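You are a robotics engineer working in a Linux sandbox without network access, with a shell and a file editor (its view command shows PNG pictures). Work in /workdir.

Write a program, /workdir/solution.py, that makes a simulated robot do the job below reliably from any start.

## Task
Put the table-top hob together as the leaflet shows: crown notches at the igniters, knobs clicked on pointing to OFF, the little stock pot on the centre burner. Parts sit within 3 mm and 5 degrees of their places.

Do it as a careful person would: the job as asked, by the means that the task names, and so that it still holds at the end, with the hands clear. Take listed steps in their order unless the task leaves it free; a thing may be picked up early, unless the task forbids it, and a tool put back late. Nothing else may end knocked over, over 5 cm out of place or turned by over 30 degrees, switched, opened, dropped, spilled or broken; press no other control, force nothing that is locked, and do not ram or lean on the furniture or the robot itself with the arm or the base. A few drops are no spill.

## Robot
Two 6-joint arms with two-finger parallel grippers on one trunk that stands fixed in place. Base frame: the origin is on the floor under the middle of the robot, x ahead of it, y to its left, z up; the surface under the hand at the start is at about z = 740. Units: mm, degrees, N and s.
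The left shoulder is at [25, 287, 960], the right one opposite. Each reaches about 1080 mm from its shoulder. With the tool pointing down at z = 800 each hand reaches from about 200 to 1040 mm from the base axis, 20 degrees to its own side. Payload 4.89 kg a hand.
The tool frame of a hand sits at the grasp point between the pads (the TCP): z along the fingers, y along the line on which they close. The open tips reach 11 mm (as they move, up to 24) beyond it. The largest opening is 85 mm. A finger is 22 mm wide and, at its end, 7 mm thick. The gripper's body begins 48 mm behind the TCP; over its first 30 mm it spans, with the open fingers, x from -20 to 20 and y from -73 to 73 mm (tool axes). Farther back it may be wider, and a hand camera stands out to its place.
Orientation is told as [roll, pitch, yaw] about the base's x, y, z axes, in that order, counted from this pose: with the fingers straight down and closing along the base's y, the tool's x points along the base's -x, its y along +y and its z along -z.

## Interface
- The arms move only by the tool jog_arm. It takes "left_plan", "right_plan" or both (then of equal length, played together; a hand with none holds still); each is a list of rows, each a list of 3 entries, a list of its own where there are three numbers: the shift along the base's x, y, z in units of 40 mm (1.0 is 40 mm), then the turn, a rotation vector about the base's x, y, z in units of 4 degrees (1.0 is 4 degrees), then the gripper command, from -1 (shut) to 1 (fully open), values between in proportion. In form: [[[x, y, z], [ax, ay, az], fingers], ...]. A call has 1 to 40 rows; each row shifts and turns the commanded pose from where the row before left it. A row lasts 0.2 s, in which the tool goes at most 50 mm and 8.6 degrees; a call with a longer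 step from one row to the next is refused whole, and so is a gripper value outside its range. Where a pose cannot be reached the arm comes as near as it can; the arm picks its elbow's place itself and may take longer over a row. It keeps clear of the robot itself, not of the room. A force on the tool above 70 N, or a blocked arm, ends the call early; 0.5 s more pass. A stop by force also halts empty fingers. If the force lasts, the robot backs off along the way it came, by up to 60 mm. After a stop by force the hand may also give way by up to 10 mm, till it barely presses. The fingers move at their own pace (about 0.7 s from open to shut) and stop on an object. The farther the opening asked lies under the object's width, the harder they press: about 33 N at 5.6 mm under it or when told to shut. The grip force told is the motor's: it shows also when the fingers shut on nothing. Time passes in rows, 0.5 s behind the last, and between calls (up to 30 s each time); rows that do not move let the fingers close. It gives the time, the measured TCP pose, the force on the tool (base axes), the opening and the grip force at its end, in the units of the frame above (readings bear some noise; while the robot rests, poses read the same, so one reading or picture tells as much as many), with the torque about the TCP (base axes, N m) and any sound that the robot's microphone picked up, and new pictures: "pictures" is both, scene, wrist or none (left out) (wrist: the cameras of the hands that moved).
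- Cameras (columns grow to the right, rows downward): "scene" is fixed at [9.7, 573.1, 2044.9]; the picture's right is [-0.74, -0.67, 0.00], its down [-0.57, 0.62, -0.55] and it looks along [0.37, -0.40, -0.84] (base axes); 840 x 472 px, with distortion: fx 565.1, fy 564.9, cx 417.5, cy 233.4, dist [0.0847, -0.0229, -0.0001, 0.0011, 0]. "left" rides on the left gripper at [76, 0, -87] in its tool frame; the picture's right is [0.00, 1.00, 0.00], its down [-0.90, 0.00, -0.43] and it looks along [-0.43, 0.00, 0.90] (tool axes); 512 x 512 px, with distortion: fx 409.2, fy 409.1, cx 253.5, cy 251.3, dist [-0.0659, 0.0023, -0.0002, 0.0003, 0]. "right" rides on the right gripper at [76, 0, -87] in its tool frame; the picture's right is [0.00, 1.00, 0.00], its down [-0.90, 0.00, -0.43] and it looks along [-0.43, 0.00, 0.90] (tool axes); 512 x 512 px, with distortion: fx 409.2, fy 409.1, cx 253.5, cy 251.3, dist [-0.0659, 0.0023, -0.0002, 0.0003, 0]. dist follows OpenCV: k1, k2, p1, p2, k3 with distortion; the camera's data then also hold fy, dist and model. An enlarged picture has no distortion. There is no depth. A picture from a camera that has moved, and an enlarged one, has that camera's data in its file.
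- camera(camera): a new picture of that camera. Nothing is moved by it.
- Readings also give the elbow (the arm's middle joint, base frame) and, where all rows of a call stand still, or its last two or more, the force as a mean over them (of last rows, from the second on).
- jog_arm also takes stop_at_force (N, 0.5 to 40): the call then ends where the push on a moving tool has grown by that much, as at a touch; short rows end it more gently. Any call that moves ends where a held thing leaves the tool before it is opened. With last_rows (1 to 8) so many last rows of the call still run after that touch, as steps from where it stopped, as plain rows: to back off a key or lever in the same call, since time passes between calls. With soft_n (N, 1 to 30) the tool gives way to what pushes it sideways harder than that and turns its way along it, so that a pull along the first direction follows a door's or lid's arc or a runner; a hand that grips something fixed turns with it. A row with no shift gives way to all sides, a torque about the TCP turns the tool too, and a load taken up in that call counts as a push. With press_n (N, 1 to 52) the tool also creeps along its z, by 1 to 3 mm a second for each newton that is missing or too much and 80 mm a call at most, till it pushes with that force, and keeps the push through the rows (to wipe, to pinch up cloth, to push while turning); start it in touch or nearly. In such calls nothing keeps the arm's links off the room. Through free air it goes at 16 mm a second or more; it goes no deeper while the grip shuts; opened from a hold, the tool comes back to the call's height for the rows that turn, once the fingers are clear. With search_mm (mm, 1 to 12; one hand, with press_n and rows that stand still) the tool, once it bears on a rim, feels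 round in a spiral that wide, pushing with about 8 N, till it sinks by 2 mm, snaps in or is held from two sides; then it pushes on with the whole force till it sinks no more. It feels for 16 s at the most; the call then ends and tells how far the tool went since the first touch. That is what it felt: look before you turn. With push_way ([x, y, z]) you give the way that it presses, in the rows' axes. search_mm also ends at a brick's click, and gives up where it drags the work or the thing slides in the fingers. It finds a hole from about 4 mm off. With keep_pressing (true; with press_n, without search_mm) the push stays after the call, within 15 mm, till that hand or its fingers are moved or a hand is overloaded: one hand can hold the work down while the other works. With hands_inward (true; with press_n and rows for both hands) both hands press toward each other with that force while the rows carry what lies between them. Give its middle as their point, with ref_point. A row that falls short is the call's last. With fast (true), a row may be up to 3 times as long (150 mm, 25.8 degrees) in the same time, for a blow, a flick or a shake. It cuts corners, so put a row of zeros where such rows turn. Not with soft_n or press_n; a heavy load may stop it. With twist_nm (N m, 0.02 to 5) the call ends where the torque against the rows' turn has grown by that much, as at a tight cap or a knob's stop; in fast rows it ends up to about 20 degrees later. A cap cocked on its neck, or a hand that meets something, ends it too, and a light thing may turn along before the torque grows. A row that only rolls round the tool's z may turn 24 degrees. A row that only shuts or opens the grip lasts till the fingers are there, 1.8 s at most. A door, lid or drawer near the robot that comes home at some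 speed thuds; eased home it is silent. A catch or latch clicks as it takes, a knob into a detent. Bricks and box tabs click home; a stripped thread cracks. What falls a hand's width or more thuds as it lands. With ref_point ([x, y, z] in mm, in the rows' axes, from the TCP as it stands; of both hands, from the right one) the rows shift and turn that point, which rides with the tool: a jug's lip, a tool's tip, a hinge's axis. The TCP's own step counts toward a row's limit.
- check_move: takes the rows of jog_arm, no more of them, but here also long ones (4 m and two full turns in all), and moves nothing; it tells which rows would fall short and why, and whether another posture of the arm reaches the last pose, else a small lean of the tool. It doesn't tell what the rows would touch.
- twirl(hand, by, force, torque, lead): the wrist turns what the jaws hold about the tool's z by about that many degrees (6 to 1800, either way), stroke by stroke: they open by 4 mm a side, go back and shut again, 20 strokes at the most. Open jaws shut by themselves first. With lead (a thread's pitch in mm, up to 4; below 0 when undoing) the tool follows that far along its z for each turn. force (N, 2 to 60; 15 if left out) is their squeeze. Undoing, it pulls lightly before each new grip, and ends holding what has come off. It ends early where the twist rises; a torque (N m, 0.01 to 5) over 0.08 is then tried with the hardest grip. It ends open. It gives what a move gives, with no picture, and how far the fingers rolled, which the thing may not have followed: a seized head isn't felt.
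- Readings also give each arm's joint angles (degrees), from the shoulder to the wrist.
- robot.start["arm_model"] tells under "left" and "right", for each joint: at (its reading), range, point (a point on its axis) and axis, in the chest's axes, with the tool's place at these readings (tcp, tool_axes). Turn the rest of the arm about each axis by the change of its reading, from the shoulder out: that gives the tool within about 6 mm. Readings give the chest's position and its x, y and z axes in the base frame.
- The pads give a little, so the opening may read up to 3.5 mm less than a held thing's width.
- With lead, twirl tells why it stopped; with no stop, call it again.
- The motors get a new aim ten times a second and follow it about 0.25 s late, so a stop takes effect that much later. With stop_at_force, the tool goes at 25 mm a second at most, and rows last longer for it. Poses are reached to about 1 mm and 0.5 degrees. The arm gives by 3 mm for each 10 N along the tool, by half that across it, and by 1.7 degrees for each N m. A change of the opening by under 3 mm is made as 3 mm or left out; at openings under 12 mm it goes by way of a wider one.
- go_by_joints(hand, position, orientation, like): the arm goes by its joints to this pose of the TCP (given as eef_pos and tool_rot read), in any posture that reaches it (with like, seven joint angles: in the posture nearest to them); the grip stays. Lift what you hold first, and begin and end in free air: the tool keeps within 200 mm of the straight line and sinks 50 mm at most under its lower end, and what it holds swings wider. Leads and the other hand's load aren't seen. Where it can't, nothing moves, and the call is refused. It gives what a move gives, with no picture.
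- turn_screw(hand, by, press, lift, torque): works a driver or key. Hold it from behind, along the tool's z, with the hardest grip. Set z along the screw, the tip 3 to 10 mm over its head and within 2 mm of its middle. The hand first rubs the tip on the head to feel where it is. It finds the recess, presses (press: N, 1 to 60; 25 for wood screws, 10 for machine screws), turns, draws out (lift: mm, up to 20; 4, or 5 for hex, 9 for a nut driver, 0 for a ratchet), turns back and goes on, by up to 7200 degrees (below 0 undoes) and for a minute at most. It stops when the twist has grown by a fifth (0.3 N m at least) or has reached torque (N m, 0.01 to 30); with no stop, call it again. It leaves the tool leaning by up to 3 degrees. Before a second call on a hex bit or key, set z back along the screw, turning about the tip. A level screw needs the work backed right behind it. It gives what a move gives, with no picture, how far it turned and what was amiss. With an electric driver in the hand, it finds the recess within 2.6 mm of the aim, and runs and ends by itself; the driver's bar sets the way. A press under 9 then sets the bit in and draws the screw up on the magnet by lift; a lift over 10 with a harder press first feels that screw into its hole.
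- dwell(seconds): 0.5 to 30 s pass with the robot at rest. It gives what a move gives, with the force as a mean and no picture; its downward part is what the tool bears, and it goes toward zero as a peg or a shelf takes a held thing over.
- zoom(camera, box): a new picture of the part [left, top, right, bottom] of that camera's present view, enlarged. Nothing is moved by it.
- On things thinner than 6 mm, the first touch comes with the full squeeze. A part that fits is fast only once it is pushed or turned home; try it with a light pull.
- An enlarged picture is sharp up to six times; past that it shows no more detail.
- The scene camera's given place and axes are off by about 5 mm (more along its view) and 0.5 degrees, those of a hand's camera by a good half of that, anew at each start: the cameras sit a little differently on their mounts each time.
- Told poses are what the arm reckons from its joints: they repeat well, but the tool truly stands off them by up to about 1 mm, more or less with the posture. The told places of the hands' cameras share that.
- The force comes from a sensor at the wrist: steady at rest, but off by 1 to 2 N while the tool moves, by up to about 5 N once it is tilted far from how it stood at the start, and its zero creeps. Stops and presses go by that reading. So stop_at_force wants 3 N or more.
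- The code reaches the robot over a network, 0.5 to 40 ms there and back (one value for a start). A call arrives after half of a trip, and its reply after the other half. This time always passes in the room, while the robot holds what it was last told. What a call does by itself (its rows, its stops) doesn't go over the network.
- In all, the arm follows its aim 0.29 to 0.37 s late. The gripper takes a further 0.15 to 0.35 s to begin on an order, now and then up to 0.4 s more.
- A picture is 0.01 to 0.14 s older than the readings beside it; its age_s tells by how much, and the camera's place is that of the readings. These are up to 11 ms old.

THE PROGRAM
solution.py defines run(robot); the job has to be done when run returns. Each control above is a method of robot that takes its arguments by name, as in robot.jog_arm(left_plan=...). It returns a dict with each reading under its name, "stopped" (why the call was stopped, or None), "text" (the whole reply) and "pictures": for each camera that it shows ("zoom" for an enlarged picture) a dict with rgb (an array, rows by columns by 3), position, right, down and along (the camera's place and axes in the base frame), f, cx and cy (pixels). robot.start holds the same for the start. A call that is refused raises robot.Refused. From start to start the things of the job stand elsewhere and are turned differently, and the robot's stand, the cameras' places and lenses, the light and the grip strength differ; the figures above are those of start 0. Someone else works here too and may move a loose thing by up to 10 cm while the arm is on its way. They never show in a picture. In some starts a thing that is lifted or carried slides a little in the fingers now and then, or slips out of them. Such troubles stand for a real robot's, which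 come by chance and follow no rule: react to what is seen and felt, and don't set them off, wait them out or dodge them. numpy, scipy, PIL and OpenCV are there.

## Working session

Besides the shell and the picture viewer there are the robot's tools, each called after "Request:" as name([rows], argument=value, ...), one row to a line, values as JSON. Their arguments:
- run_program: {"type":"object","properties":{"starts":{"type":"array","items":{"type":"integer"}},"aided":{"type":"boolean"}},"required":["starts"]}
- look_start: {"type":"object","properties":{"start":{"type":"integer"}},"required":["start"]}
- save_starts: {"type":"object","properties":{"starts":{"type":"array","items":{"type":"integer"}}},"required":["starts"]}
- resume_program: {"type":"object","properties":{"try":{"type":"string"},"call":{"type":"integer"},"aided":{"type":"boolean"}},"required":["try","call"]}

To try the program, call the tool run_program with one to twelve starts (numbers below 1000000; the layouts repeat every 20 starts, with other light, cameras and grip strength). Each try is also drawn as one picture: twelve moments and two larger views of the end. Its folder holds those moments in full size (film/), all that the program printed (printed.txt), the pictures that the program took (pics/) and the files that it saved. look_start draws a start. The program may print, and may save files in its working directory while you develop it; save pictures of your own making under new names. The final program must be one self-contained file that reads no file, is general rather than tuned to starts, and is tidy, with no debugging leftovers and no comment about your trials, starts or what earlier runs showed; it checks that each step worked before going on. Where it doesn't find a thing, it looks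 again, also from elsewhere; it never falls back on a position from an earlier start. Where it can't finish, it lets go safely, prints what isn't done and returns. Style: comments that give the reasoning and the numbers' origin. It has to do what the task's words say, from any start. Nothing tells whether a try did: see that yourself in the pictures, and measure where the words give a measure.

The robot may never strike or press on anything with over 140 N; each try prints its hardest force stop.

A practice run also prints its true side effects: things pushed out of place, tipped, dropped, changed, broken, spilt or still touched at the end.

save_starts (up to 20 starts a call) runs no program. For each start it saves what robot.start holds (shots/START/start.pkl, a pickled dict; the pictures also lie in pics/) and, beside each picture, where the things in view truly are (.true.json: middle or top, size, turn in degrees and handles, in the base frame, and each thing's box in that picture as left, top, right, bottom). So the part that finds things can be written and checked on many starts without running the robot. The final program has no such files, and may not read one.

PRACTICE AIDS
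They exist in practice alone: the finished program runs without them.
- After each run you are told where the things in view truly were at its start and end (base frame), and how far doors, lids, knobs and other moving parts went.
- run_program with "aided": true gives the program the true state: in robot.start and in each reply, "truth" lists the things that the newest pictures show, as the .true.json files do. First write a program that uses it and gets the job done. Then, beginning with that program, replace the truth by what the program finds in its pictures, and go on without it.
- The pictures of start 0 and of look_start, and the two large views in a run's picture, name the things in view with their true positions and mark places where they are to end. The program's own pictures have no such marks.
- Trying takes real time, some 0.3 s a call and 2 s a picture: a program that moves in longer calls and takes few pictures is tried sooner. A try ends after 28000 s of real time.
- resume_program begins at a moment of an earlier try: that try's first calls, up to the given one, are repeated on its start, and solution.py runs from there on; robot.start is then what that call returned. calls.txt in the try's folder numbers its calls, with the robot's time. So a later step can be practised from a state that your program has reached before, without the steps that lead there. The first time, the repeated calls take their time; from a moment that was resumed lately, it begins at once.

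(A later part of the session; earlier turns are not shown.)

```bash
cd /workdir; cat src/b_parts.py
```

```text
# ---------------------------------------------------------------- the kit
# All sizes are mm, measured in enlarged hand-camera pictures. A part's frame lies in the middle of
# its foot, with z up and x toward its notch or pointer. The hob's frame lies on its plate at the
# centre burner, with x toward the igniters and y toward the small burner.

TABLE = 740.0
TRAY = 9.0  # the felt lies this far over the table
PLATE = 63.0  # and the hob's plate this far
PITCH = 167.0  # from burner to burner, and from spindle to spindle
PANEL = -145.0  # x of the spindles
NOTCH = 5.3  # half the width of a crown's notch


def cup(radius, bore, height, at=(0, 0)):
    """A burner's cup: a tube with a 4 x 3 mm cone at its foot and a 1 mm lead-in."""
    rims = [(radius + 4, 0), (radius, 3.1), (radius, height), (bore + 1, height), (bore, height - 1)]
    shape = Shape().lathe(rims + [(bore, 0)], at)
    for r, z in rims:
        shape.circle(r, z, at)
    return shape


def collar():
    """The black collar with the spindle on it."""
    rims = [(11.95, 0), (11.95, 7.8), (11, 8.8), (2, 19)]
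    shape = Shape().lathe([(0, 0)] + rims[:3] + [(3, 8.8), (3, 17.5), (2, 19), (0, 19)])
    for r, z in rims:
        shape.circle(r, z)
    return shape


def bar(shape, corner, other, lower_edges=True, step=4.0):
    """Adds a level bar and its long edges."""
    (x0, y0, z0), (x1, y1, z1) = corner, other
    for z in (z0, z1) if lower_edges else (z1,):
        if abs(x1 - x0) > abs(y1 - y0):
            shape.line((x0, y0, z), (x1, y0, z), step).line((x0, y1, z), (x1, y1, z), step)
        else:
            shape.line((x0, y0, z), (x0, y1, z), step).line((x1, y0, z), (x1, y1, z), step)
    return shape.block(corner, other)


CUPS = {"small": (19, 14, 10, (0, PITCH)), "medium": (24, 19, 10, (0, -PITCH)),
        "big": (45, 40, 10, (0, 0)), "inner": (14, 9, 15, (0, 0))}
RAILS = [((-105, -250, 0), (-101.3, 250, 6)), ((101, -250, 0), (112, 250, 6))] + [
    ((-101, side * inner, 0), (101, side * outer, 6))
    for side in (-1, 1) for inner, outer in ((91, 94.8), (238.6, 250))]
SPINDLES = [pose((PANEL, side * PITCH, 0)) for side in (1, 0, -1)]


def hob_shape():
    shape = Shape().block((-177.5, -250, -PLATE), (112, 250, 0))
    for name, (radius, _, _, (x, y)) in CUPS.items():
        shape.add(cup(*CUPS[name]))
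        if name != "inner":
            shape.lathe([(0, 0), (2.5, 0), (2.5, 18.5), (0, 18.5)], (x + radius + 6, y))  # the igniter
    for where in SPINDLES:
        shape.add(collar(), where)
    for rail in RAILS:
        bar(shape, *rail, step=10.0)
    return shape.line((-177.5, -245, 0), (-177.5, 245, 0), 8.0)


def pocket(y):
    """The rails round the grate whose middle is at this y, and the collar before them."""
    shape = Shape().add(collar(), SPINDLES[1])
    for corner, other in RAILS:
        bar(shape, np.subtract(corner, (0, y, 0)), np.subtract(other, (0, y, 0)), step=2.0)
    return shape.only(np.abs(shape.points[:, 1]) < 100)


def leaflet_shape():
    """The room to leave for the leaflet, which leans back by 30 degrees behind the grates."""
    shape = Shape()
    for rise in range(0, 300, 50):
        shape.block((365 + 0.55 * rise, -260, -PLATE), (600, 260, rise + 50 - PLATE))
    return shape


def crown_shape(spigot, bore, head, skirt=None, recess=None):
    """A 19 mm high crown: 6 mm of spigot, then the skirt with its notch, then the head."""
    mouth = recess or bore
    outer = [(skirt, 5.8), (skirt, 8), (head, 9.2)] if skirt else [(head, 6)]
    top = [(head - 0.15, 18.8), (mouth + 1, 19), (mouth, 18)]
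    floor = [(recess, 10), (bore, 10)] if recess else []
    shape = Shape().lathe([(bore, 0), (spigot, 0), (spigot, 6)] + outer + top + floor)
    for r, z in outer:
        shape.circle(r, z, gap=NOTCH + 0.5 if skirt else 0)
    for r, z in top + floor[1:] + [(bore, 0)]:
        shape.circle(r, z)
    first = len(shape.points)
    for y in (-NOTCH, NOTCH) if skirt else ():
        shape.line((np.sqrt(head**2 - y**2) + 0.7, y, 9), (np.sqrt(skirt**2 - y**2) - 0.3, y, 8), 0.4)
    return shape.keyed(first) if skirt else shape


def cover_shape(radius, spigot, hole=0.0):
    """A cover: 6 mm of spigot under a slightly domed disc."""
    rims = [(radius - 0.15, 5.9), (radius, 10.7)] + ([(hole, 10.9), (hole, 0.4)] if hole else [])
    shape = Shape().lathe([(hole, 0), (spigot, 0), (spigot, 6)] + rims[:2] + [(hole, 11.2)])
    for r, z in rims:
        shape.circle(r, z)
    return shape


def bezel_shape():
    """No edge at the foot: the wall mirrors whatever it stands on."""
    rims = [(22.5, 5.8), (21, 8), (12.45, 8), (12.45, 0.9)]
    shape = Shape().lathe([(22.5, 0)] + rims)
    for r, z in rims:
        shape.circle(r, z)
    return shape


def knob_shape():
    """A ribbed drum under a blade, whose +x half bears the dark pointer."""
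    rims = [(18, 1), (18, 13), (15, 18)]
    shape = Shape().lathe([(0, 0), (17, 0)] + rims + [(0, 18)]).block((-17, -5, 17), (17, 5, 30))
    for r, z in rims:
        shape.circle(r, z)
    for angle in np.arange(16) * 22.5:
        rib = pose(yaw=angle)
        shape.edge(apply(rib, [(19, 0, 13)]), rib[:3, 1])
    for side in (-1, 1):
        shape.line((-15, side * 5, 29), (15, side * 5, 29), 1.5)
        shape.line((side * 16.9, -4, 29), (side * 16.9, 4, 29), 1.0)
        shape.line((-13, side * 5, 18), (13, side * 5, 18), 2.0)
    mark = [(1, -1.8, 30.5), (15.3, -1.8, 30.5), (15.3, 1.8, 30.5), (1, 1.8, 30.5)]
    first = len(shape.points)
    for start, end in zip(mark, mark[1:] + mark[:1]):
        shape.line(start, end, 0.7)
    return shape.keyed(first)


def rings(*circles):
    shape = Shape()
    for radius, z in circles:
        shape.circle(radius, z)
    return shape


def knob_flanks():
    """The edges that a knob shows when it lies on its side: foot, bore, ribs and the blade's corners."""
    shape = rings((17, 0), (3.2, 0))
    for angle, y in grid(np.arange(16) * 22.5, (-0.9, 0.9)):
        shape.line(*apply(pose(yaw=angle), [(18.8, y, 2), (18.8, y, 13)]), 2.0)
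    for x, y in grid((-16.9, 16.9), (-4.9, 4.9)):
        shape.line((x, y, 18), (x, y, 29), 1.0)
    return shape


def grate_bars(half, tip):
    """The frame's four bars and the four raised fingers, as pairs of corners."""
    frame, fingers = [], []
    for s in (-1, 1):
        frame += [((-98.7, s * (half - 7.3), 13.5), (98.7, s * (half - 0.2), 22.4)),
                  ((s * 91.5, 7.3 - half, 13.5), (s * 98.7, half - 7.3, 22.4))]
        fingers += [((s * tip, -3.1, 38), (s * 93.7, 3.1, 44.5)),
                    ((-3.1, s * tip, 38), (3.1, s * (half - 4.8), 44.5))]
    return frame, fingers


def grate_shape(half, tip, ringed):
    shape = Shape()
    frame, fingers = grate_bars(half, tip)
    for corners in frame:
        bar(shape, *corners)
    for corners in fingers:
        bar(shape, *corners, lower_edges=False, step=2.5)
    for s in (-tip, tip):
        shape.line((s, -2, 44.5), (s, 2, 44.5), 1.0).line((-2, s, 44.5), (2, s, 44.5), 1.0)
    for s in (-1, 1):  # the posts under the fingers
        shape.block((s * 86, -3.1, 22), (s * 98.3, 3.1, 39))
        shape.block((-3.1, s * (half - 13), 22), (3.1, s * (half - 0.5), 39))
    if ringed:
        rims = [(66.2, 32.8), (72.3, 32.8), (72.3, 41.1), (66.2, 41.1)]
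        shape.lathe(rims)
        for r, z in rims:
            shape.circle(r, z)
    return shape


def pot_shape():
    """Edges only at the rim, the floor and the handles: the wall mirrors the room."""
    rims = [(74.8, 3.4), (78.7, 124.8), (73.4, 121.9), (72, 4)]
    shape = Shape().lathe([(0, 0), (72, 0), (74.7, 3.4), (74.7, 120), (78.6, 124.8), (77, 126),
                           (73.4, 121.9), (73.4, 4), (0, 2)])
    for r, z in rims:
        shape.circle(r, z)
    first = len(shape.points)
    for side in (-1, 1):
        shape.block((-16, side * 103, 108), (16, side * 109, 114))
        for x in (-28, 28):
            shape.block((x - 3, side * 72, 101), (x + 3, side * 98, 107))
        for edge in (-3.4, 3.4):
            shape.line((-13, side * 106 + edge, 111), (13, side * 106 + edge, 111), 1.5)
            for x in (-28, 28):
                shape.line((x + edge, side * 80, 103), (x + edge, side * 93, 104.5), 1.5)
    return shape.keyed(first)


# Where fingers take a part: it is width thick between them, with their tips at one of the spots,
# which may be swung round its axis by each of the yaws. A second best hold has a cost, and with a
# cant the hand leans away from the part's axis by so many degrees.
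Hold = collections.namedtuple("Hold", "width spots yaws cost cant", defaults=(range(0, 360, 15), 0, 0))


class Kind:
    """A sort of part.

    period is the turn after which it looks the same (0 for any). Its colour shows from above on the
    circle skin (radius, height), and the edges in sole show only when it has fallen over. Then it
    is taken with the hold on_side or on_head.
    """

    def __init__(self, name, shape, period, holds, colour=None, skin=None, sole=None, on_side=None, on_head=None):
        self.name, self.shape, self.period, self.colour = name, shape, period, colour
        self.holds, self.on_side, self.on_head = holds, on_side, on_head
        self.skin = Shape().circle(*skin).points if skin else None
        self.large = shape.radius > 80
        self.fallen = Shape().add(shape).add(sole or Shape())

    def outline(self, where):
        return self.fallen if toppled(where) else self.shape


def toppled(where):
    return tilt_of(where) > 50


def across(width, z, **more):
    return Hold(width, [(0, 0, z)], **more)


def by_wall(width, radius, z, **more):
    return Hold(width, [(0, radius, z), (0, -radius, z)], **more)


def crown(name, spigot, bore, head, skirt, recess, hold):
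    """Upside down it is taken by the spigot, since the skirt is in the way of the head."""
    on_head = across(2 * spigot, 1) if recess else by_wall(spigot - bore, (spigot + bore) / 2, 1)
    return Kind(name, crown_shape(spigot, bore, head, skirt, recess), 360, [hold], "brass",
                ((head + (recess or bore) + 1) / 2, 19), rings((spigot, 0), (spigot, 6)), on_head=on_head)


def cover(name, radius, spigot, *holds, hole=0.0):
    on_head = holds[0]._replace(spots=[(x, y, 6.5) for x, y, _ in holds[0].spots])
    return Kind(name, cover_shape(radius, spigot, hole), 0, holds, "black", (radius - (9 if hole else 5), 11),
                rings((spigot - 0.2, 0), (spigot + 0.5, 0.8), (spigot + 0.5, 5.8)), on_head=on_head)


def grate(name, half, tip, ringed, cost):
    """Taken between a raised finger's tip and the frame, so that the squeeze itself holds it level.

    The inner pad stays 2 mm over the covers; the hand is canted till the outer one is 13.5 mm lower.
    A level hand on the finger's two ends needs less room but relies on friction: that has a cost.
    """
    holds = []
    for frame, yaws in ((98.7, (90, 270)), (half - 0.2, (0, 180))):
        post = frame - 0.6
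        holds.append(by_wall(post - tip, (post + tip) / 2, 30.5, yaws=yaws, cost=cost))
        slope = 13.5 / (frame - tip + 3)
        inner = tip + 0.3 - 13.8 * slope  # the pad reaches 13.8 mm under the tip's top corner
        if slope < 0.27:  # past 15 degrees the corners slide on the pads
            holds.append(by_wall(np.hypot(frame - inner, 13.5), (frame + inner) / 2, 23.3, yaws=yaws,
                                 cant=np.degrees(np.arctan(slope))))
    return Kind(name, grate_shape(half, tip, ringed), 180, holds)


# The tips stay 2 mm over a crown's skirt. On the inner crown and the two middle covers they stay
# high, so that the fingers clear what is already there.
BIG_CROWN = crown("big crown", 39, 34, 49, 56, None, by_wall(16, 41, 11.5))
MEDIUM_CROWN = crown("medium crown", 18, 14.5, 26.9, 32.5, 21, across(53.6, 11.5))
SMALL_CROWN = crown("small crown", 13, 9.5, 21.9, 29, 16, across(43.6, 11.5))
INNER_CROWN = Kind("inner crown", crown_shape(8, 4.5, 16.5, recess=11), 0, [across(33.2, 10.5)], "brass",
                   (14, 19), rings((8, 0), (8, 6)), across(33.2, 9), across(33.2, 13))
RING_COVER = cover("ring cover", 51, 33, by_wall(22, 40, 5.8), hole=30)
INNER_COVER = cover("inner cover", 19, 10, across(38, 6))
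MEDIUM_COVER = cover("medium cover", 29, 20, across(57.6, 2), across(57.6, 6, cost=8))
SMALL_COVER = cover("small cover", 24, 15, across(48, 2), across(48, 6, cost=8))
CENTRE_GRATE = grate("centre grate", 89, 37.4, True, 25)  # 7 N
SIDE_GRATE = grate("side grate", 70, 34.3, False, 3)  # 4 N
BEZEL = Kind("bezel", bezel_shape(), 0, [across(45.4, 1.2), across(45.4, 3, cost=8)], "steel", (17, 8),
             rings((22.5, 0), (13.3, 0)), on_head=across(45.4, 3.3))
KNOB = Kind("knob", knob_shape(), 360, [across(10, 19.5, yaws=(0, 180)), across(34, 19.5, yaws=(90, 270), cost=8)],
            "brass", (12, 20), knob_flanks(), across(36.2, 5), across(36.2, 5))
# The pot's lip stands out 4 mm, so a pad that lies on lip and wall over 32 mm leans by 7 degrees.
POT = Kind("pot", pot_shape(), 180,
           [by_wall(6.5, 71.5, 93, cant=7, yaws=[side + swing for side in (90, 270) for swing in span(40, 20)])])


class Seat:
    """Where a part belongs on the hob, and the landmark under it that shows the exact spot."""

    def __init__(self, name, kind, at, *landmarks):
        self.name, self.kind, self.at = name, kind, at
        self.landmark = Shape() if landmarks else None
        for shape, height in landmarks:
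            self.landmark.add(shape, pose((0, 0, height - at[2, 3])))
        self.thing = None


def seats():
    """In the leaflet's order. A spigot sinks 6 mm into the cup or crown under it."""
    crowns, covers = [], []
    for size, crown, cover in (("big", BIG_CROWN, RING_COVER), ("inner", INNER_CROWN, INNER_COVER),
                               ("medium", MEDIUM_CROWN, MEDIUM_COVER), ("small", SMALL_CROWN, SMALL_COVER)):
        radius, bore, height, (x, y) = CUPS[size]
        crowns.append(Seat(crown.name, crown, pose((x, y, height - 6)), (cup(radius, bore, height), 0)))
        covers.append(Seat(cover.name, cover, pose((x, y, height + 7)), (crown.shape, height - 6)))
    # The middle grate goes first for the room at its sides; knobs start at the end far from their tray.
    left, middle, right = sides = (("left", PITCH), ("middle", 0), ("right", -PITCH))
    return (crowns + covers
            + [Seat(side + " grate", SIDE_GRATE if y else CENTRE_GRATE, pose((0, y, 0)), (pocket(y), 0))
               for side, y in (middle, left, right)]
            + [Seat(side + " bezel", BEZEL, pose((PANEL, y, 0)), (collar(), 0)) for side, y in sides]
            + [Seat(side + " knob", KNOB, pose((PANEL, y, 9)), (collar(), 0), (BEZEL.shape, 0))
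               for side, y in sides]
            + [Seat("pot", POT, pose((0, 0, 45)))])
```

```bash
cd /workdir; cat dev/drops.py; cat dev/hooks.py; ls runs/039_start175; tail -60 runs/039_start175/log.txt | cut -c1-220
```

```text
# ======== development: lets go of the load at random moments of a carry
import random
_R = random.Random()
_jog2 = Arm.jog
_RATE = 0.0045
def _dj(self, rows, **o):
    who = [f.name for f in traceback.extract_stack()]
    if self.load is not None and "put" in who and "sink" not in who and "let_go" not in who and holding(self):
        k = next((i for i in range(len(rows)) if _R.random() < _RATE), None)
        if k is not None:
            wide = self.opening + 9
            plan = [[[float(v) / 40 for v in s], [float(v) / 4 for v in t], float(2 * self.order / FULL - 1) if i < k - 1 else float(2 * wide / FULL - 1)]
                    for i, (s, t) in enumerate((list(rows) + [STILL] * 3)[:k + 2])][:40]
            r = self.take_in(self.robot.jog_arm(**{self.side + "_plan": plan}, pictures="none")); _T["calls"] += 1
            _log("INJECTED", self.load.kind.name, _h(self.at @ self.held))
            r = _jog2(self, [STILL] * 2)
            r["stopped"] = "injected: the held thing left the tool"
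            return r
    return _jog2(self, rows, **o)
Arm.jog = _dj


# ======== development hooks (not part of the solution)
import sys, time, pickle, traceback, os
np.set_printoptions(precision=2, suppress=True, linewidth=200)
_LOG = open("log.txt", "w", buffering=1)
_T = {"t": 0.0, "n": 0, "calls": 0, "bench": None}
def _log(*a): print(f"[{_T['calls']} {_T['t']:.0f}s]", *a, file=_LOG)
def _p(w): return f"{w[:3,3].round(2)} y{yaw_of(w):.1f} t{tilt_of(w):.1f}"
def _h(w): return _p(inverse(_T["bench"].hob) @ w) if _T["bench"].hob is not None else _p(w)
_print = print
def print(*a, **k):
    _print(*a, **k)
    if "file" not in k: _log("PRINT", *a)
_binit = Bench.__init__
def _bi(self, robot): _binit(self, robot); _T["bench"] = self
Bench.__init__ = _bi
_jog = Arm.jog
def _j(self, rows, **o):
    r = _jog(self, rows, **o); _T["t"] = r["t"]; _T["calls"] += 1
    extra = [l[:200] for l in r["text"].split("\n") if l and not l.startswith(("left_", "right_", "chest", "t:")) and "joints allow" not in l]
    if o or extra or not np.any([np.abs(np.r_[x]).max() for x in rows]):
        _log("  jog", self.side, len(rows), o, _h(self.at), "F", r[self.side + "_contact_force"], "w", self.opening, "g", r[self.side + "_grip_force"], extra)
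    return r
Arm.jog = _j
_pic = Arm.picture
def _pc(self, point, radius):
    v = _pic(self, point, radius); _T["calls"] += 1; v.n = _T["calls"]
    os.makedirs("v", exist_ok=True)
    cv2.imwrite(f"v/{v.n}.png", np.round(v.rgb / self.gains)[..., ::-1].astype(np.uint8))
    pickle.dump(dict(gains=self.gains, f=v.f, centre=v.centre, told=v.told, mount=self.mount, at=self.at, opening=self.opening, hob=self.hob, side=self.side, held=self.held, load=self.load and self.load.kind.name), open(f"v/{v.n}.pkl", "wb"))
    return v
Arm.picture = _pc
_fit = fit
def fit(shape, where, views, loose, *a, **k):
    w, s = _fit(shape, where, views, loose, *a, **k)
    who = sys._getframe(1).f_code.co_name
    if who not in ("refine", "locate", "<listcomp>"):
        d = inverse(where) @ w
        _log("  fit", who, [v.n for v in views], _h(w), "d", d[:3, 3].round(2), turn_between(np.eye(4), d).round(1), f"s{s:.2f}")
    return w, s
_refine = refine
def refine(kind, rough, views, slack, leans):
    w, s = _refine(kind, rough, views, slack, leans)
    _log("  refine", kind.name, [v.n for v in views], _h(rough), "->", _h(w), f"s{s:.2f} e{evidence(kind, views, w, s):.0f}")
    return w, s
_cal = Bench.calibrate
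def _c(self, arm):
    _cal(self, arm); _log("CAL", arm.side, arm.hob[:3, 3].round(2), turn_between(np.eye(4), arm.hob).round(2), arm.mount[:3, 3].round(2), arm.gains)
Bench.calibrate = _c
_sur = Bench.survey
def _s(self, kinds, centre, *a):
    _log("SURVEY", apply(inverse(self.hob), centre).round(), a, [k.name for k in kinds][:3])
    try: return _sur(self, kinds, centre, *a)
    except Hitch as h: _log("  survey hitch", h); raise
Bench.survey = _s
_acc = Bench.accept
def _a(self, found, least):
    n = list(self.things); _acc(self, found, least)
    for t in self.things:
        if t not in n: _log("  FOUND", t.kind.name, _h(t.at), f"s{t.support:.2f}")
Bench.accept = _a
_cand = candidates
def candidates(kind, view, places, step, count, lost):
    out = _cand(kind, view, places, step, count, lost)
    for w in out: _log("  cand", kind.name, _h(w), f"c{scan(kind.shape, view, [w], np.zeros((1, 3)), step)[0, 0] * colour_share(kind, view, w)[0]:.2f}")
    return out
_cp = choose_plan
def choose_plan(bench, things, seat):
    t = time.process_time(); p = _cp(bench, things, seat)
    if p is None: _log("NOPLAN", seat.name, [_h(x.at) for x in things], f"cpu {time.process_time()-t:.1f}"); return p
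    _log("PLAN", seat.name, "->", p.seat.name, p.arm.side, _h(p.thing.at), "grip", _p(p.grip), "turn", p.turn, f"merit {p.merit:.1f} cpu {time.process_time()-t:.1f}")
    return p
_ct = choose_tipping
def choose_tipping(bench, thing):
    t = time.process_time(); p = _ct(bench, thing)
    if p is None: _log("NOTIP", thing.kind.name, _h(thing.at), f"cpu {time.process_time()-t:.1f}"); return p
    _log("TIP", thing.kind.name, p.arm.side, _h(thing.at), "hand", _h(thing.at @ p.grip), "->", _p(p.seat.at), "hand", _p(p.seat.at @ p.grip), f"merit {p.merit:.1f} cpu {time.process_time()-t:.1f}")
    return p
_lal = look_at_load
def look_at_load(arm):
    old = arm.held; _lal(arm); d = arm.held @ inverse(old)
    _log("  held", _p(arm.held), "moved", (arm.held - old)[:3, 3].round(2), turn_between(old, arm.held).round(1))
_sink = sink
def sink(arm, seat, hand, *a):
    _log("  goal", _h(hand), "now off", (arm.at - hand)[:3, 3].round(2), turn_between(hand, arm.at).round(1))
    try: _sink(arm, seat, hand, *a)
    finally: _log("  SUNK", seat.name, "off", (arm.at - hand)[:3, 3].round(2), turn_between(hand, arm.at).round(1))
_fault = fault
def fault(thing, seat):
    f = _fault(thing, seat)
    if apart(thing.at, thing.hob @ seat.at) < 30: _log("RESULT", seat.name, _p(inverse(thing.hob @ seat.at) @ thing.at), f"s{thing.support:.2f}", f)
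    return f
_route = Bench.route
def _rt(self, arm, target):
    w = _route(self, arm, target); _log("  route", [(inverse(self.hob) @ c @ arm.held)[:3, 3].round() for c in w]); return w
Bench.route = _rt
_run = run
def run(robot):
    try: _run(robot)
    except Exception:
        _log(traceback.format_exc()); raise
    finally: _print(f"t {_T['t']:.0f} cpu {time.process_time():.0f}")
_slab = Shape.slab
def _sl(self, corners, top): self.corners = corners; return _slab(self, corners, top)
Shape.slab = _sl
def _dump(bench):
    st = bench.arms[0].robot.start
    start = {"arm_model": st["arm_model"], "chest position": st["chest position"],
             "pictures": {s: {k: st["pictures"][s][k] for k in ("f", "cx", "cy")} for s in ("left", "right")}}
    os.makedirs("state", exist_ok=True)
    pickle.dump(dict(start=start, arms=[(a.mount, a.hob, a.order) for a in bench.arms], hob=bench.hob, gains=[a.gains for a in bench.arms],
                     things=[(t.kind.name, t.at, t.support, t.doubted) for t in bench.things],
                     seats=[bench.things.index(s.thing) if s.thing else None for s in bench.seats],
                     trays=[t.corners for t in bench.trays], busy=bench.busy and bench.busy.side, mishaps=[(a.side, m) for a, m in bench.mishaps]),
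                open(f"state/{_T['calls']}.pkl", "wb"))
_bring = bring
def bring(bench, seat): _dump(bench); return _bring(bench, seat)
_search = Bench.search
def _se(self, kinds):
    if any(self.lacking(k) > 0 for k in kinds): _dump(self)
    return _search(self, kinds)
Bench.search = _se
_fh = Bench.follow_hob
def _f(self, arm):
    old = arm.hob; _fh(self, arm); _log("FOLLOW", arm.side, _p(inverse(old) @ arm.hob))
Bench.follow_hob = _f
calls.txt
film
film.png
log.txt
pics
printed.txt
solution.py
state
v
[946 2564s]   cand pot [ 161.54 -115.18  -22.81] y54.1 t29.8 c0.92
[946 2564s]   cand pot [336.27   0.14  -7.21] y44.1 t29.8 c0.68
[946 2564s]   cand pot [  41.31 -100.47   45.86] y49.1 t29.8 c0.67
[950 2574s]   jog right 13 {} [ 160.75 -286.55  290.35] y80.1 t14.9 F [-0.1, 0.8, -0.1] w 85.1 g 0.0 ['stops so far: 1, the hardest at 74 N']
[951 2574s]   refine pot [947, 951] [ 161.54 -115.18  -22.81] y54.1 t29.8 -> [ 159.88 -115.2   -21.45] y-125.7 t30.1 s0.68 e262
[951 2574s]   refine pot [947, 951] [ 160.6  -115.53  -21.08] y54.1 t29.8 -> [ 159.85 -115.19  -21.42] y-125.7 t30.1 s0.67 e259
[952 2574s]   refine pot [948, 952] [336.27   0.14  -7.21] y44.1 t29.8 -> [319.01   9.93   2.2 ] y152.4 t37.3 s0.31 e18
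[952 2574s]   refine pot [948, 952] [352.14  11.11 -23.83] y44.1 t29.8 -> [352.2   15.61 -34.2 ] y43.1 t33.7 s0.32 e32
[953 2574s]   refine pot [949, 953] [  41.31 -100.47   45.86] y49.1 t29.8 -> [ 43.45 -91.47  36.16] y-22.7 t34.1 s0.31 e22
[953 2574s]   refine pot [949, 953] [  39.31 -100.48   45.85] y49.1 t29.8 -> [ 38.03 -99.91  46.81] y165.7 t30.2 s0.28 e12
[953 2574s]   FOUND pot [ 159.88 -115.2   -21.45] y-125.7 t30.1 s0.68
[953 2574s] NOPLAN pot ['[ 159.88 -115.2   -21.45] y-125.7 t30.1'] cpu 5.1
[953 2574s] PRINT pot: there is no way to grip it
[953 2574s] SURVEY [ 191. -115.   33.] (150.0, 420, 0) ['pot']
[954 2662s]   jog right 13 {} [  71.64 -158.64  314.5 ] y20.2 t4.5 F [-0.1, -0.4, -0.3] w 85.1 g 0.0 ['stops so far: 1, the hardest at 74 N']
[955 2662s]   cand pot [ 161.63 -115.    -22.81] y-125.7 t29.8 c0.93
[955 2662s]   cand pot [336.35   5.33  -7.2 ] y-145.7 t29.8 c0.72
[955 2662s]   cand pot [ 46.38 -25.24   0.94] y-135.7 t29.8 c0.61
[959 2674s]   jog right 13 {} [ 160.96 -287.75  289.55] y79.8 t14.7 F [-0.6, 0.9, 0.5] w 85.1 g 0.0 ['stops so far: 1, the hardest at 74 N']
[960 2674s]   refine pot [956, 960] [ 161.63 -115.    -22.81] y-125.7 t29.8 -> [ 160.15 -115.25  -21.23] y-125.8 t30.1 s0.70 e278
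[960 2674s]   refine pot [956, 960] [ 160.68 -115.34  -21.08] y-125.7 t29.8 -> [ 160.15 -115.25  -21.24] y-125.8 t30.1 s0.70 e278
[961 2674s]   refine pot [957, 961] [336.35   5.33  -7.2 ] y-145.7 t29.8 -> [317.11  -4.51  13.1 ] y43.0 t33.2 s0.31 e26
[961 2674s]   refine pot [957, 961] [352.92  13.93 -26.31] y-145.7 t29.8 -> [359.95   7.3  -16.66] y-19.1 t38.3 s0.36 e34
[962 2674s]   refine pot [958, 962] [ 46.38 -25.24   0.94] y-135.7 t29.8 -> [ 38.46 -10.9   -4.37] y-172.4 t29.7 s0.30 e21
[962 2674s]   refine pot [958, 962] [ 45.24 -27.56  -2.6 ] y-135.7 t29.8 -> [ 29.05 -27.15  17.  ] y-59.4 t34.4 s0.31 e24
[962 2674s]   FOUND pot [ 160.15 -115.25  -21.23] y-125.8 t30.1 s0.70
[962 2674s] NOPLAN pot ['[ 160.15 -115.25  -21.23] y-125.8 t30.1'] cpu 5.2
[962 2674s] PRINT pot: there is no way to grip it
[962 2674s] SURVEY [ 192. -115.   33.] (150.0, 420, 0) ['pot']
[963 2763s]   jog right 13 {} [  70.83 -159.24  316.  ] y20.4 t4.5 F [-0.1, 0.0, 0.2] w 85.1 g 0.0 ['stops so far: 1, the hardest at 74 N']
[964 2763s]   cand pot [ 161.86 -115.08  -22.81] y-125.8 t29.8 c0.93
[964 2763s]   cand pot [336.58   5.25  -7.2 ] y-145.8 t29.8 c0.70
[964 2763s]   cand pot [ 56.62 -50.31  15.94] y-135.8 t29.8 c0.59
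[968 2774s]   jog right 13 {} [ 162.06 -286.85  289.25] y79.7 t14.8 F [-0.8, 0.1, 0.4] w 85.1 g 0.0 ['stops so far: 1, the hardest at 74 N']
[969 2774s]   refine pot [965, 969] [ 161.86 -115.08  -22.81] y-125.8 t29.8 -> [ 159.74 -115.3   -20.93] y54.2 t30.1 s0.64 e242
[969 2774s]   refine pot [965, 969] [ 160.92 -115.42  -21.08] y-125.8 t29.8 -> [ 159.77 -115.29  -20.97] y54.2 t30.1 s0.64 e239
[970 2774s]   refine pot [966, 970] [336.58   5.25  -7.2 ] y-145.8 t29.8 -> [321.     4.48   3.93] y147.8 t37.3 s0.28 e11
[970 2774s]   refine pot [966, 970] [344.16  14.2  -16.12] y-145.8 t29.8 -> [343.41   5.39 -28.65] y33.5 t37.3 s0.30 e22
[971 2774s]   refine pot [967, 971] [ 56.62 -50.31  15.94] y-135.8 t29.8 -> [ 37.58 -37.76  15.11] y-30.2 t30.4 s0.27 e9
[971 2774s]   refine pot [967, 971] [ 64.95 -35.75  -6.95] y-135.8 t29.8 -> [ 51.48 -16.05 -25.31] y41.8 t25.8 s0.28 e16
[971 2774s]   FOUND pot [ 159.74 -115.3   -20.93] y54.2 t30.1 s0.64
[971 2774s] NOPLAN pot ['[ 159.74 -115.3   -20.93] y54.2 t30.1'] cpu 4.8
[971 2774s] PRINT pot: there is no way to grip it
[971 2774s] SURVEY [ 191. -115.   34.] (150.0, 420, 0) ['pot']
[972 2861s]   jog right 13 {} [  70.13 -158.84  315.6 ] y20.4 t4.8 F [0.3, -0.4, 0.6] w 85.1 g 0.0 ['stops so far: 1, the hardest at 74 N']
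[973 2861s]   cand pot [ 161.5  -115.11  -22.81] y54.2 t29.8 c0.91
[973 2861s]   cand pot [336.23   0.22  -7.21] y44.2 t29.8 c0.65
[973 2861s]   cand pot [ 51.21 -45.36  30.93] y44.2 t29.8 c0.66
[977 2871s]   jog right 12 {} [ 160.56 -287.55  289.75] y80.0 t14.4 F [0.1, 0.1, 0.5] w 85.1 g 0.0 ['stops so far: 1, the hardest at 74 N']
[978 2871s]   refine pot [974, 978] [ 161.5  -115.11  -22.81] y54.2 t29.8 -> [ 160.11 -115.02  -21.14] y-125.7 t30.0 s0.67 e257
[978 2871s]   refine pot [974, 978] [ 160.55 -115.45  -21.08] y54.2 t29.8 -> [ 160.12 -115.01  -21.18] y-125.7 t30.0 s0.67 e257
[979 2871s]   refine pot [975, 979] [336.23   0.22  -7.21] y44.2 t29.8 -> [319.29   8.22   1.66] y151.7 t37.3 s0.29 e13
[979 2871s]   refine pot [975, 979] [354.88   8.6  -26.35] y44.2 t29.8 -> [363.62  21.56 -24.14] y-122.8 t38.5 s0.35 e38
[980 2871s]   refine pot [976, 980] [ 51.21 -45.36  30.93] y44.2 t29.8 -> [ 28.94 -38.78  24.57] y46.3 t38.2 s0.28 e13
[980 2871s]   refine pot [976, 980] [ 58.7  -35.68  18.64] y44.2 t29.8 -> [ 34.89 -31.74  18.02] y41.3 t38.9 s0.29 e17
[980 2871s]   FOUND pot [ 160.12 -115.01  -21.18] y-125.7 t30.0 s0.67
[980 2871s] NOPLAN pot ['[ 160.12 -115.01  -21.18] y-125.7 t30.0'] cpu 5.2
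[980 2871s] PRINT pot: there is no way to grip it
[981 2956s]   jog right 20 {} [-367.43 -790.02  346.11] y-30.0 t0.1 F [0.1, 0.4, 0.0] w 85.1 g 0.0 ['stops so far: 1, the hardest at 74 N']
[981 2956s] PRINT Not done: pot
```

```bash
cd /workdir; grep -n "PLAN pot" runs/039_start175/log.txt | head; n=$(grep -n "PLAN pot" runs/039_start175/log.txt | head -1 | cut -d: -f1); sed -n "$n,+45p" runs/039_start175/log.txt | cut -c1-260
```

```text
835:[869 2009s] PLAN pot -> pot right [ 269.84 -416.07  -63.1 ] y1.8 t0.2 grip [-57.04  47.86 117.07] y50.0 t7.0 turn 0 merit 19.2 cpu 0.8
877:[908 2105s] NOPLAN pot ['[ 159.87 -115.45  -21.74] y-126.1 t30.0'] cpu 4.3
892:[917 2197s] NOPLAN pot ['[ 159.7  -115.53  -20.71] y54.3 t30.1'] cpu 4.4
907:[926 2286s] NOPLAN pot ['[ 159.55 -115.01  -21.1 ] y54.2 t30.2'] cpu 4.4
922:[935 2382s] NOPLAN pot ['[ 160.06 -114.99  -21.48] y54.2 t30.1'] cpu 4.9
937:[944 2477s] NOPLAN pot ['[ 159.76 -115.3   -20.87] y54.1 t30.1'] cpu 4.9
952:[953 2574s] NOPLAN pot ['[ 159.88 -115.2   -21.45] y-125.7 t30.1'] cpu 5.1
967:[962 2674s] NOPLAN pot ['[ 160.15 -115.25  -21.23] y-125.8 t30.1'] cpu 5.2
982:[971 2774s] NOPLAN pot ['[ 159.74 -115.3   -20.93] y54.2 t30.1'] cpu 4.8
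997:[980 2871s] NOPLAN pot ['[ 160.12 -115.01  -21.18] y-125.7 t30.0'] cpu 5.2
[869 2009s] PLAN pot -> pot right [ 269.84 -416.07  -63.1 ] y1.8 t0.2 grip [-57.04  47.86 117.07] y50.0 t7.0 turn 0 merit 19.2 cpu 0.8
[871 2015s]   fit take [871] [ 269.7  -416.07  -62.8 ] y1.7 t0.3 d [-0.14  0.01  0.3 ] [-0.1 -0.1 -0.1] s0.73
[872 2018s]   jog right 13 {'stop_at_force': 6} [ 209.96 -368.67   68.02] y51.7 t7.3 F [0.2, -0.5, 0.9] w 17.9 g 0.0 []
[873 2020s]   jog right 7 {'stop_at_force': 6} [ 210.4  -369.86   54.42] y51.7 t7.3 F [-0.2, -0.7, 0.7] w 17.9 g 0.1 []
[874 2022s]   jog right 2 {} [ 210.7  -369.76   54.73] y51.8 t6.8 F [0.9, -0.1, 0.9] w 6.7 g 37.2 []
[876 2024s]   fit <genexpr> [876] [ 266.73 -417.42  -31.49] y3.2 t1.3 d [-3.08 -0.61  1.44] [-0.7  1.2  1.7] s0.53
[876 2024s]   fit <genexpr> [876] [ 266.89 -418.06  -32.6 ] y1.5 t0.6 d [-0.38  1.82  0.32] [ 0. -0. -0.] s0.74
[876 2024s]   held [  -3.05  -59.15 -125.1 ] y-52.5 t6.5 moved [-2.84  1.42  0.48] [ 0.   0.2 -2.4]
[878 2034s]   fit <genexpr> [878] [ 0.92 -1.2  73.57] y1.2 t0.3 d [-0.08 -0.04  0.26] [-0.   0.1  1.6] s0.89
[878 2034s]   fit <genexpr> [878] [ 0.88 -1.16 73.67] y0.4 t0.3 d [-0.03 -0.08 -0.63] [-0.   0.1  0.8] s0.90
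[878 2034s]   held [  -3.13  -59.13 -124.84] y-52.4 t6.6 moved [-0.08  0.01  0.26] [0.1 0.1 0. ]
[880 2036s] INJECTED pot [-0.31 -0.12 64.8 ] y0.2 t0.2
[881 2039s]   jog right 2 {} [-56.68  47.02 181.3 ] y52.6 t6.9 F [-0.6, 0.5, 0.7] w 6.1 g 36.1 []
[882 2041s]   jog right 9 {'stop_at_force': 30} [-56.35  46.2  207.4 ] y52.5 t6.1 F [-0.7, -0.6, -5.6] w 4.8 g 34.7 []
[883 2046s]   jog right 28 {} [  64.54 -133.98  225.9 ] y52.8 t7.1 F [-2.3, 3.8, 7.8] w 6.1 g 36.0 ['stops so far: 1, the hardest at 74 N', 'stopped in row 15 (right hand): the force on the tool passed its limit at 74 N (the readings are from after the stop); 
[884 2047s]   jog right 40 {'stop_at_force': 4} [  64.84 -134.18  228.5 ] y52.8 t7.2 F [-1.2, 3.0, 0.8] w 4.0 g 34.1 ['stops so far: 1, the hardest at 74 N', "stopped in row 2 (right hand): the force on the tool changed by as much as was asked; the commanded p
[885 2049s]   jog right 2 {} [  64.84 -133.98  228.5 ] y52.8 t7.1 F [-0.4, 0.4, 0.8] w 9.9 g 0.0 ['stops so far: 1, the hardest at 74 N']
[886 2051s]   jog right 8 {} [  59.32 -134.83  270.98] y52.8 t7.1 F [-0.4, 0.0, 0.3] w 9.9 g 0.0 ['stops so far: 1, the hardest at 74 N']
[887 2054s]   jog right 12 {} [-125.54   84.7   282.93] y25.1 t4.7 F [0.1, 0.4, 0.7] w 85.1 g 0.0 ['stops so far: 1, the hardest at 74 N']
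[888 2059s]   jog right 19 {'stop_at_force': 10} [-125.02   84.57  204.13] y25.2 t4.7 F [-0.3, -0.4, 0.8] w 85.1 g 0.0 ['stops so far: 1, the hardest at 74 N']
[890 2061s]   jog right 7 {} [-181.53  -23.72  176.78] y10.2 t19.6 F [0.3, 0.1, 1.8] w 85.1 g 0.1 ['stops so far: 1, the hardest at 74 N']
[892 2064s]   jog right 14 {} [-97.98  67.92 204.3 ] y-55.2 t4.7 F [-0.4, 0.0, 0.3] w 85.1 g 0.0 ['stops so far: 1, the hardest at 74 N']
[894 2069s]   jog right 18 {} [ -57.59 -139.86  275.94] y0.4 t15.5 F [-0.3, 0.6, -0.6] w 85.1 g 0.1 ['stops so far: 1, the hardest at 74 N']
[895 2073s]   jog right 15 {'stop_at_force': 10} [ -57.43 -139.92  221.74] y-0.2 t15.5 F [0.0, 1.0, 0.5] w 85.1 g 0.0 ['stops so far: 1, the hardest at 74 N']
[897 2079s]   jog right 28 {} [-16.62 -29.49 281.85] y140.1 t5.4 F [-0.6, -0.1, 0.4] w 85.1 g 0.1 ['stops so far: 1, the hardest at 74 N']
[898 2083s]   jog right 17 {'stop_at_force': 10} [-14.83 -30.13 215.56] y140.0 t5.4 F [-0.4, 1.1, 0.7] w 85.1 g 0.1 ['stops so far: 1, the hardest at 74 N']
[899 2083s]   fit follow_hob [889, 891, 893, 896, 899] [ 0.14 -0.    0.  ] y0.0 t0.0 d [ 0.14 -0.    0.  ] [-0. -0.  0.] s0.74
[899 2083s] FOLLOW right [-0.  0.  0.] y0.0 t0.0
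[899 2083s] PRINT pot: injected: the held thing left the tool
[899 2083s] SURVEY [ 123. -177.  173.] (150.0, 420, 0) ['pot']
[900 2094s]   jog right 24 {} [   2.05 -220.19  456.85] y20.3 t4.7 F [-0.5, 0.2, 0.7] w 85.1 g 0.1 ['stops so far: 1, the hardest at 74 N']
[901 2094s]   cand pot [ 163.69 -116.65  -22.8 ] y-19.4 t29.8 c0.79
[901 2094s]   cand pot [ 28.41 -31.95  15.88] y10.6 t29.8 c0.63
[901 2094s]   cand pot [  33.52 -111.95   30.83] y-4.4 t29.9 c0.57
[905 2105s]   jog right 13 {} [  92.77 -349.2   430.2 ] y79.9 t14.4 F [0.0, 0.1, 1.0] w 85.1 g 0.1 ['stops so far: 1, the hardest at 74 N']
[906 2105s]   refine pot [902, 906] [ 163.69 -116.65  -22.8 ] y-19.4 t29.8 -> [ 159.87 -115.45  -21.73] y-126.1 t30.0 s0.73 e318
[906 2105s]   refine pot [902, 906] [ 161.68 -114.66  -22.81] y-19.4 t29.8 -> [ 159.87 -115.45  -21.74] y-126.1 t30.0 s0.73 e319
[907 2105s]   refine pot [903, 907] [ 28.41 -31.95  15.88] y10.6 t29.8 -> [ 41.   -38.39  25.77] y-163.6 t31.4 s0.26 e4
[907 2105s]   refine pot [903, 907] [ 39.44 -22.48  -8.67] y10.6 t29.8 -> [ 38.72 -11.44  -9.47] y39.7 t39.3 s0.28 e16
[908 2105s]   refine pot [904, 908] [  33.52 -111.95   30.83] y-4.4 t29.9 -> [  29.96 -110.09   28.67] y172.4 t29.2 s0.25 e1
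[908 2105s]   refine pot [904, 908] [  34.96 -109.94   25.36] y-4.4 t29.9 -> [  42.66 -112.04   23.33] y-6.5 t30.3 s0.28 e11
[908 2105s]   FOUND pot [ 159.87 -115.45  -21.74] y-126.1 t30.0 s0.73
[908 2105s] NOPLAN pot ['[ 159.87 -115.45  -21.74] y-126.1 t30.0'] cpu 4.3
[908 2105s] PRINT pot: there is no way to grip it
[908 2105s] SURVEY [ 191. -115.   33.] (150.0, 420, 0) ['pot']
[909 2186s]   jog right 13 {} [  70.43 -158.74  315.4 ] y20.4 t4.9 F [-0.5, -0.7, 0.5] w 85.1 g 0.1 ['stops so far: 1, the hardest at 74 N']
```

```bash
cd /workdir; cat dev/st.py; cat dev/mkr.sh dev/resume.py dev/one.py dev/ed1.py; ls runs/039_start175/state | sort -n | tail -22 | tr '\n' ' '
```

```text
exec(open('/workdir/dev/dv.py').read())
import base64,time
def state(run,n=None):
    d=glob.glob(f'/workdir/runs/{run}')[0]
    if n is None: n=max(int(os.path.basename(f)[:-4]) for f in glob.glob(d+'/state/*.pkl'))
    S=pickle.load(open(f'{d}/state/{n}.pkl','rb'))
    class R: start=dict(pickle.load(open('/workdir/shots/0/start.pkl','rb')),**S['start'])
    b=Bench(R); b.hob=S['hob']
    b.mishaps=[(b.arms[m[0]=='right'],m[1]) for m in S['mishaps'] if isinstance(m,tuple)]
    for a,(m,h,o) in zip(b.arms,S['arms']): a.mount,a.hob,a.order=m,h,o
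    K={s.kind.name:s.kind for s in b.seats}
    for n,at,s,d in S['things']: b.things.append(Thing(K[n],at,s,b.hob)); b.things[-1].doubted=d
    for t in [b.things[i] for i in S["seats"] if i is not None]:
        min((s for s in b.seats if s.kind is t.kind), key=lambda s: apart(b.hob @ s.at, t.at)).thing = t
    b.trays=[Shape().slab(c,TABLE+TRAY+1) for c in S['trays']]
    return b
def hp(b,w): d=inverse(b.hob)@w; return f'{d[:3,3].round(1)} y{yaw_of(d):.0f} t{tilt_of(d):.1f}'
#!/bin/sh
# dev/mkr.sh state.pkl [extra]
cd /workdir; cat src/*.py dev/hooks.py dev/resume.py $2 > solution.py; echo "_STATE = '$(base64 -w0 $1)'" >> solution.py


# ======== resume harness
import base64
class _Proxy:
    def __init__(self, robot, start): self._r, self.start = robot, start
    def __getattr__(self, k): return getattr(self._r, k)
def _restore(robot):
    S = pickle.loads(base64.b64decode(_STATE))
    start = dict(robot.start if "left_eef_pos" in robot.start else robot.dwell(seconds=0.5)); start.update(S["start"])
    for p in start["pictures"].values(): p["rgb"] = np.zeros((512, 512, 3))
    b = Bench(_Proxy(robot, start)); b.hob = S["hob"]; b.mishaps = [(b.arms[m[0] == "right"], m[1]) for m in S["mishaps"] if isinstance(m, tuple)]
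    for a, (m, h, o) in zip(b.arms, S["arms"]): a.mount, a.hob, a.order = m, h, o
    for a, g in zip(b.arms, S.get('gains', [])): a.gains = g
    K = {s.kind.name: s.kind for s in b.seats}
    for n, at, s, d in S["things"]:
        b.things.append(Thing(K[n], at, s, b.hob)); b.things[-1].doubted = d
    for t in [b.things[i] for i in S["seats"] if i is not None]:
        min((s for s in b.seats if s.kind is t.kind), key=lambda s: apart(b.hob @ s.at, t.at)).thing = t
    b.trays = [Shape().slab(c, TABLE + TRAY + 1) for c in S["trays"]]
    b.busy = {a.side: a for a in b.arms}.get(S["busy"])
    return b
def _go(b):
    b.find_hob = lambda: None; b.calibrate = lambda arm: None
    assemble(b); b.park(b.busy or b.arms[0])
def run(robot):
    try: _go(_restore(robot))
    except Exception:
        _log(traceback.format_exc()); raise

class _Stop(Exception): pass
_bring2 = bring
def bring(bench, seat):
    _bring2(bench, seat)
    if seat.thing: raise _Stop
def _go(b):
    b.find_hob = lambda: None; b.calibrate = lambda arm: None
    try: assemble(b)
    except _Stop: pass
    except Hitch as h: print(h)
    b.park(b.busy or b.arms[0])
import re
def sub(f, old, new, n=1):
    p=f'/workdir/src/{f}.py'; s=open(p).read()
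    assert s.count(old)>=1, (f, old)
    assert n!=1 or s.count(old)==1, (f, old, s.count(old))
    open(p,'w').write(s.replace(old,new))
655.pkl 679.pkl 701.pkl 710.pkl 732.pkl 755.pkl 779.pkl 802.pkl 811.pkl 836.pkl 846.pkl 869.pkl 899.pkl 908.pkl 917.pkl 926.pkl 935.pkl 944.pkl 953.pkl 962.pkl 971.pkl 980.pkl 
```

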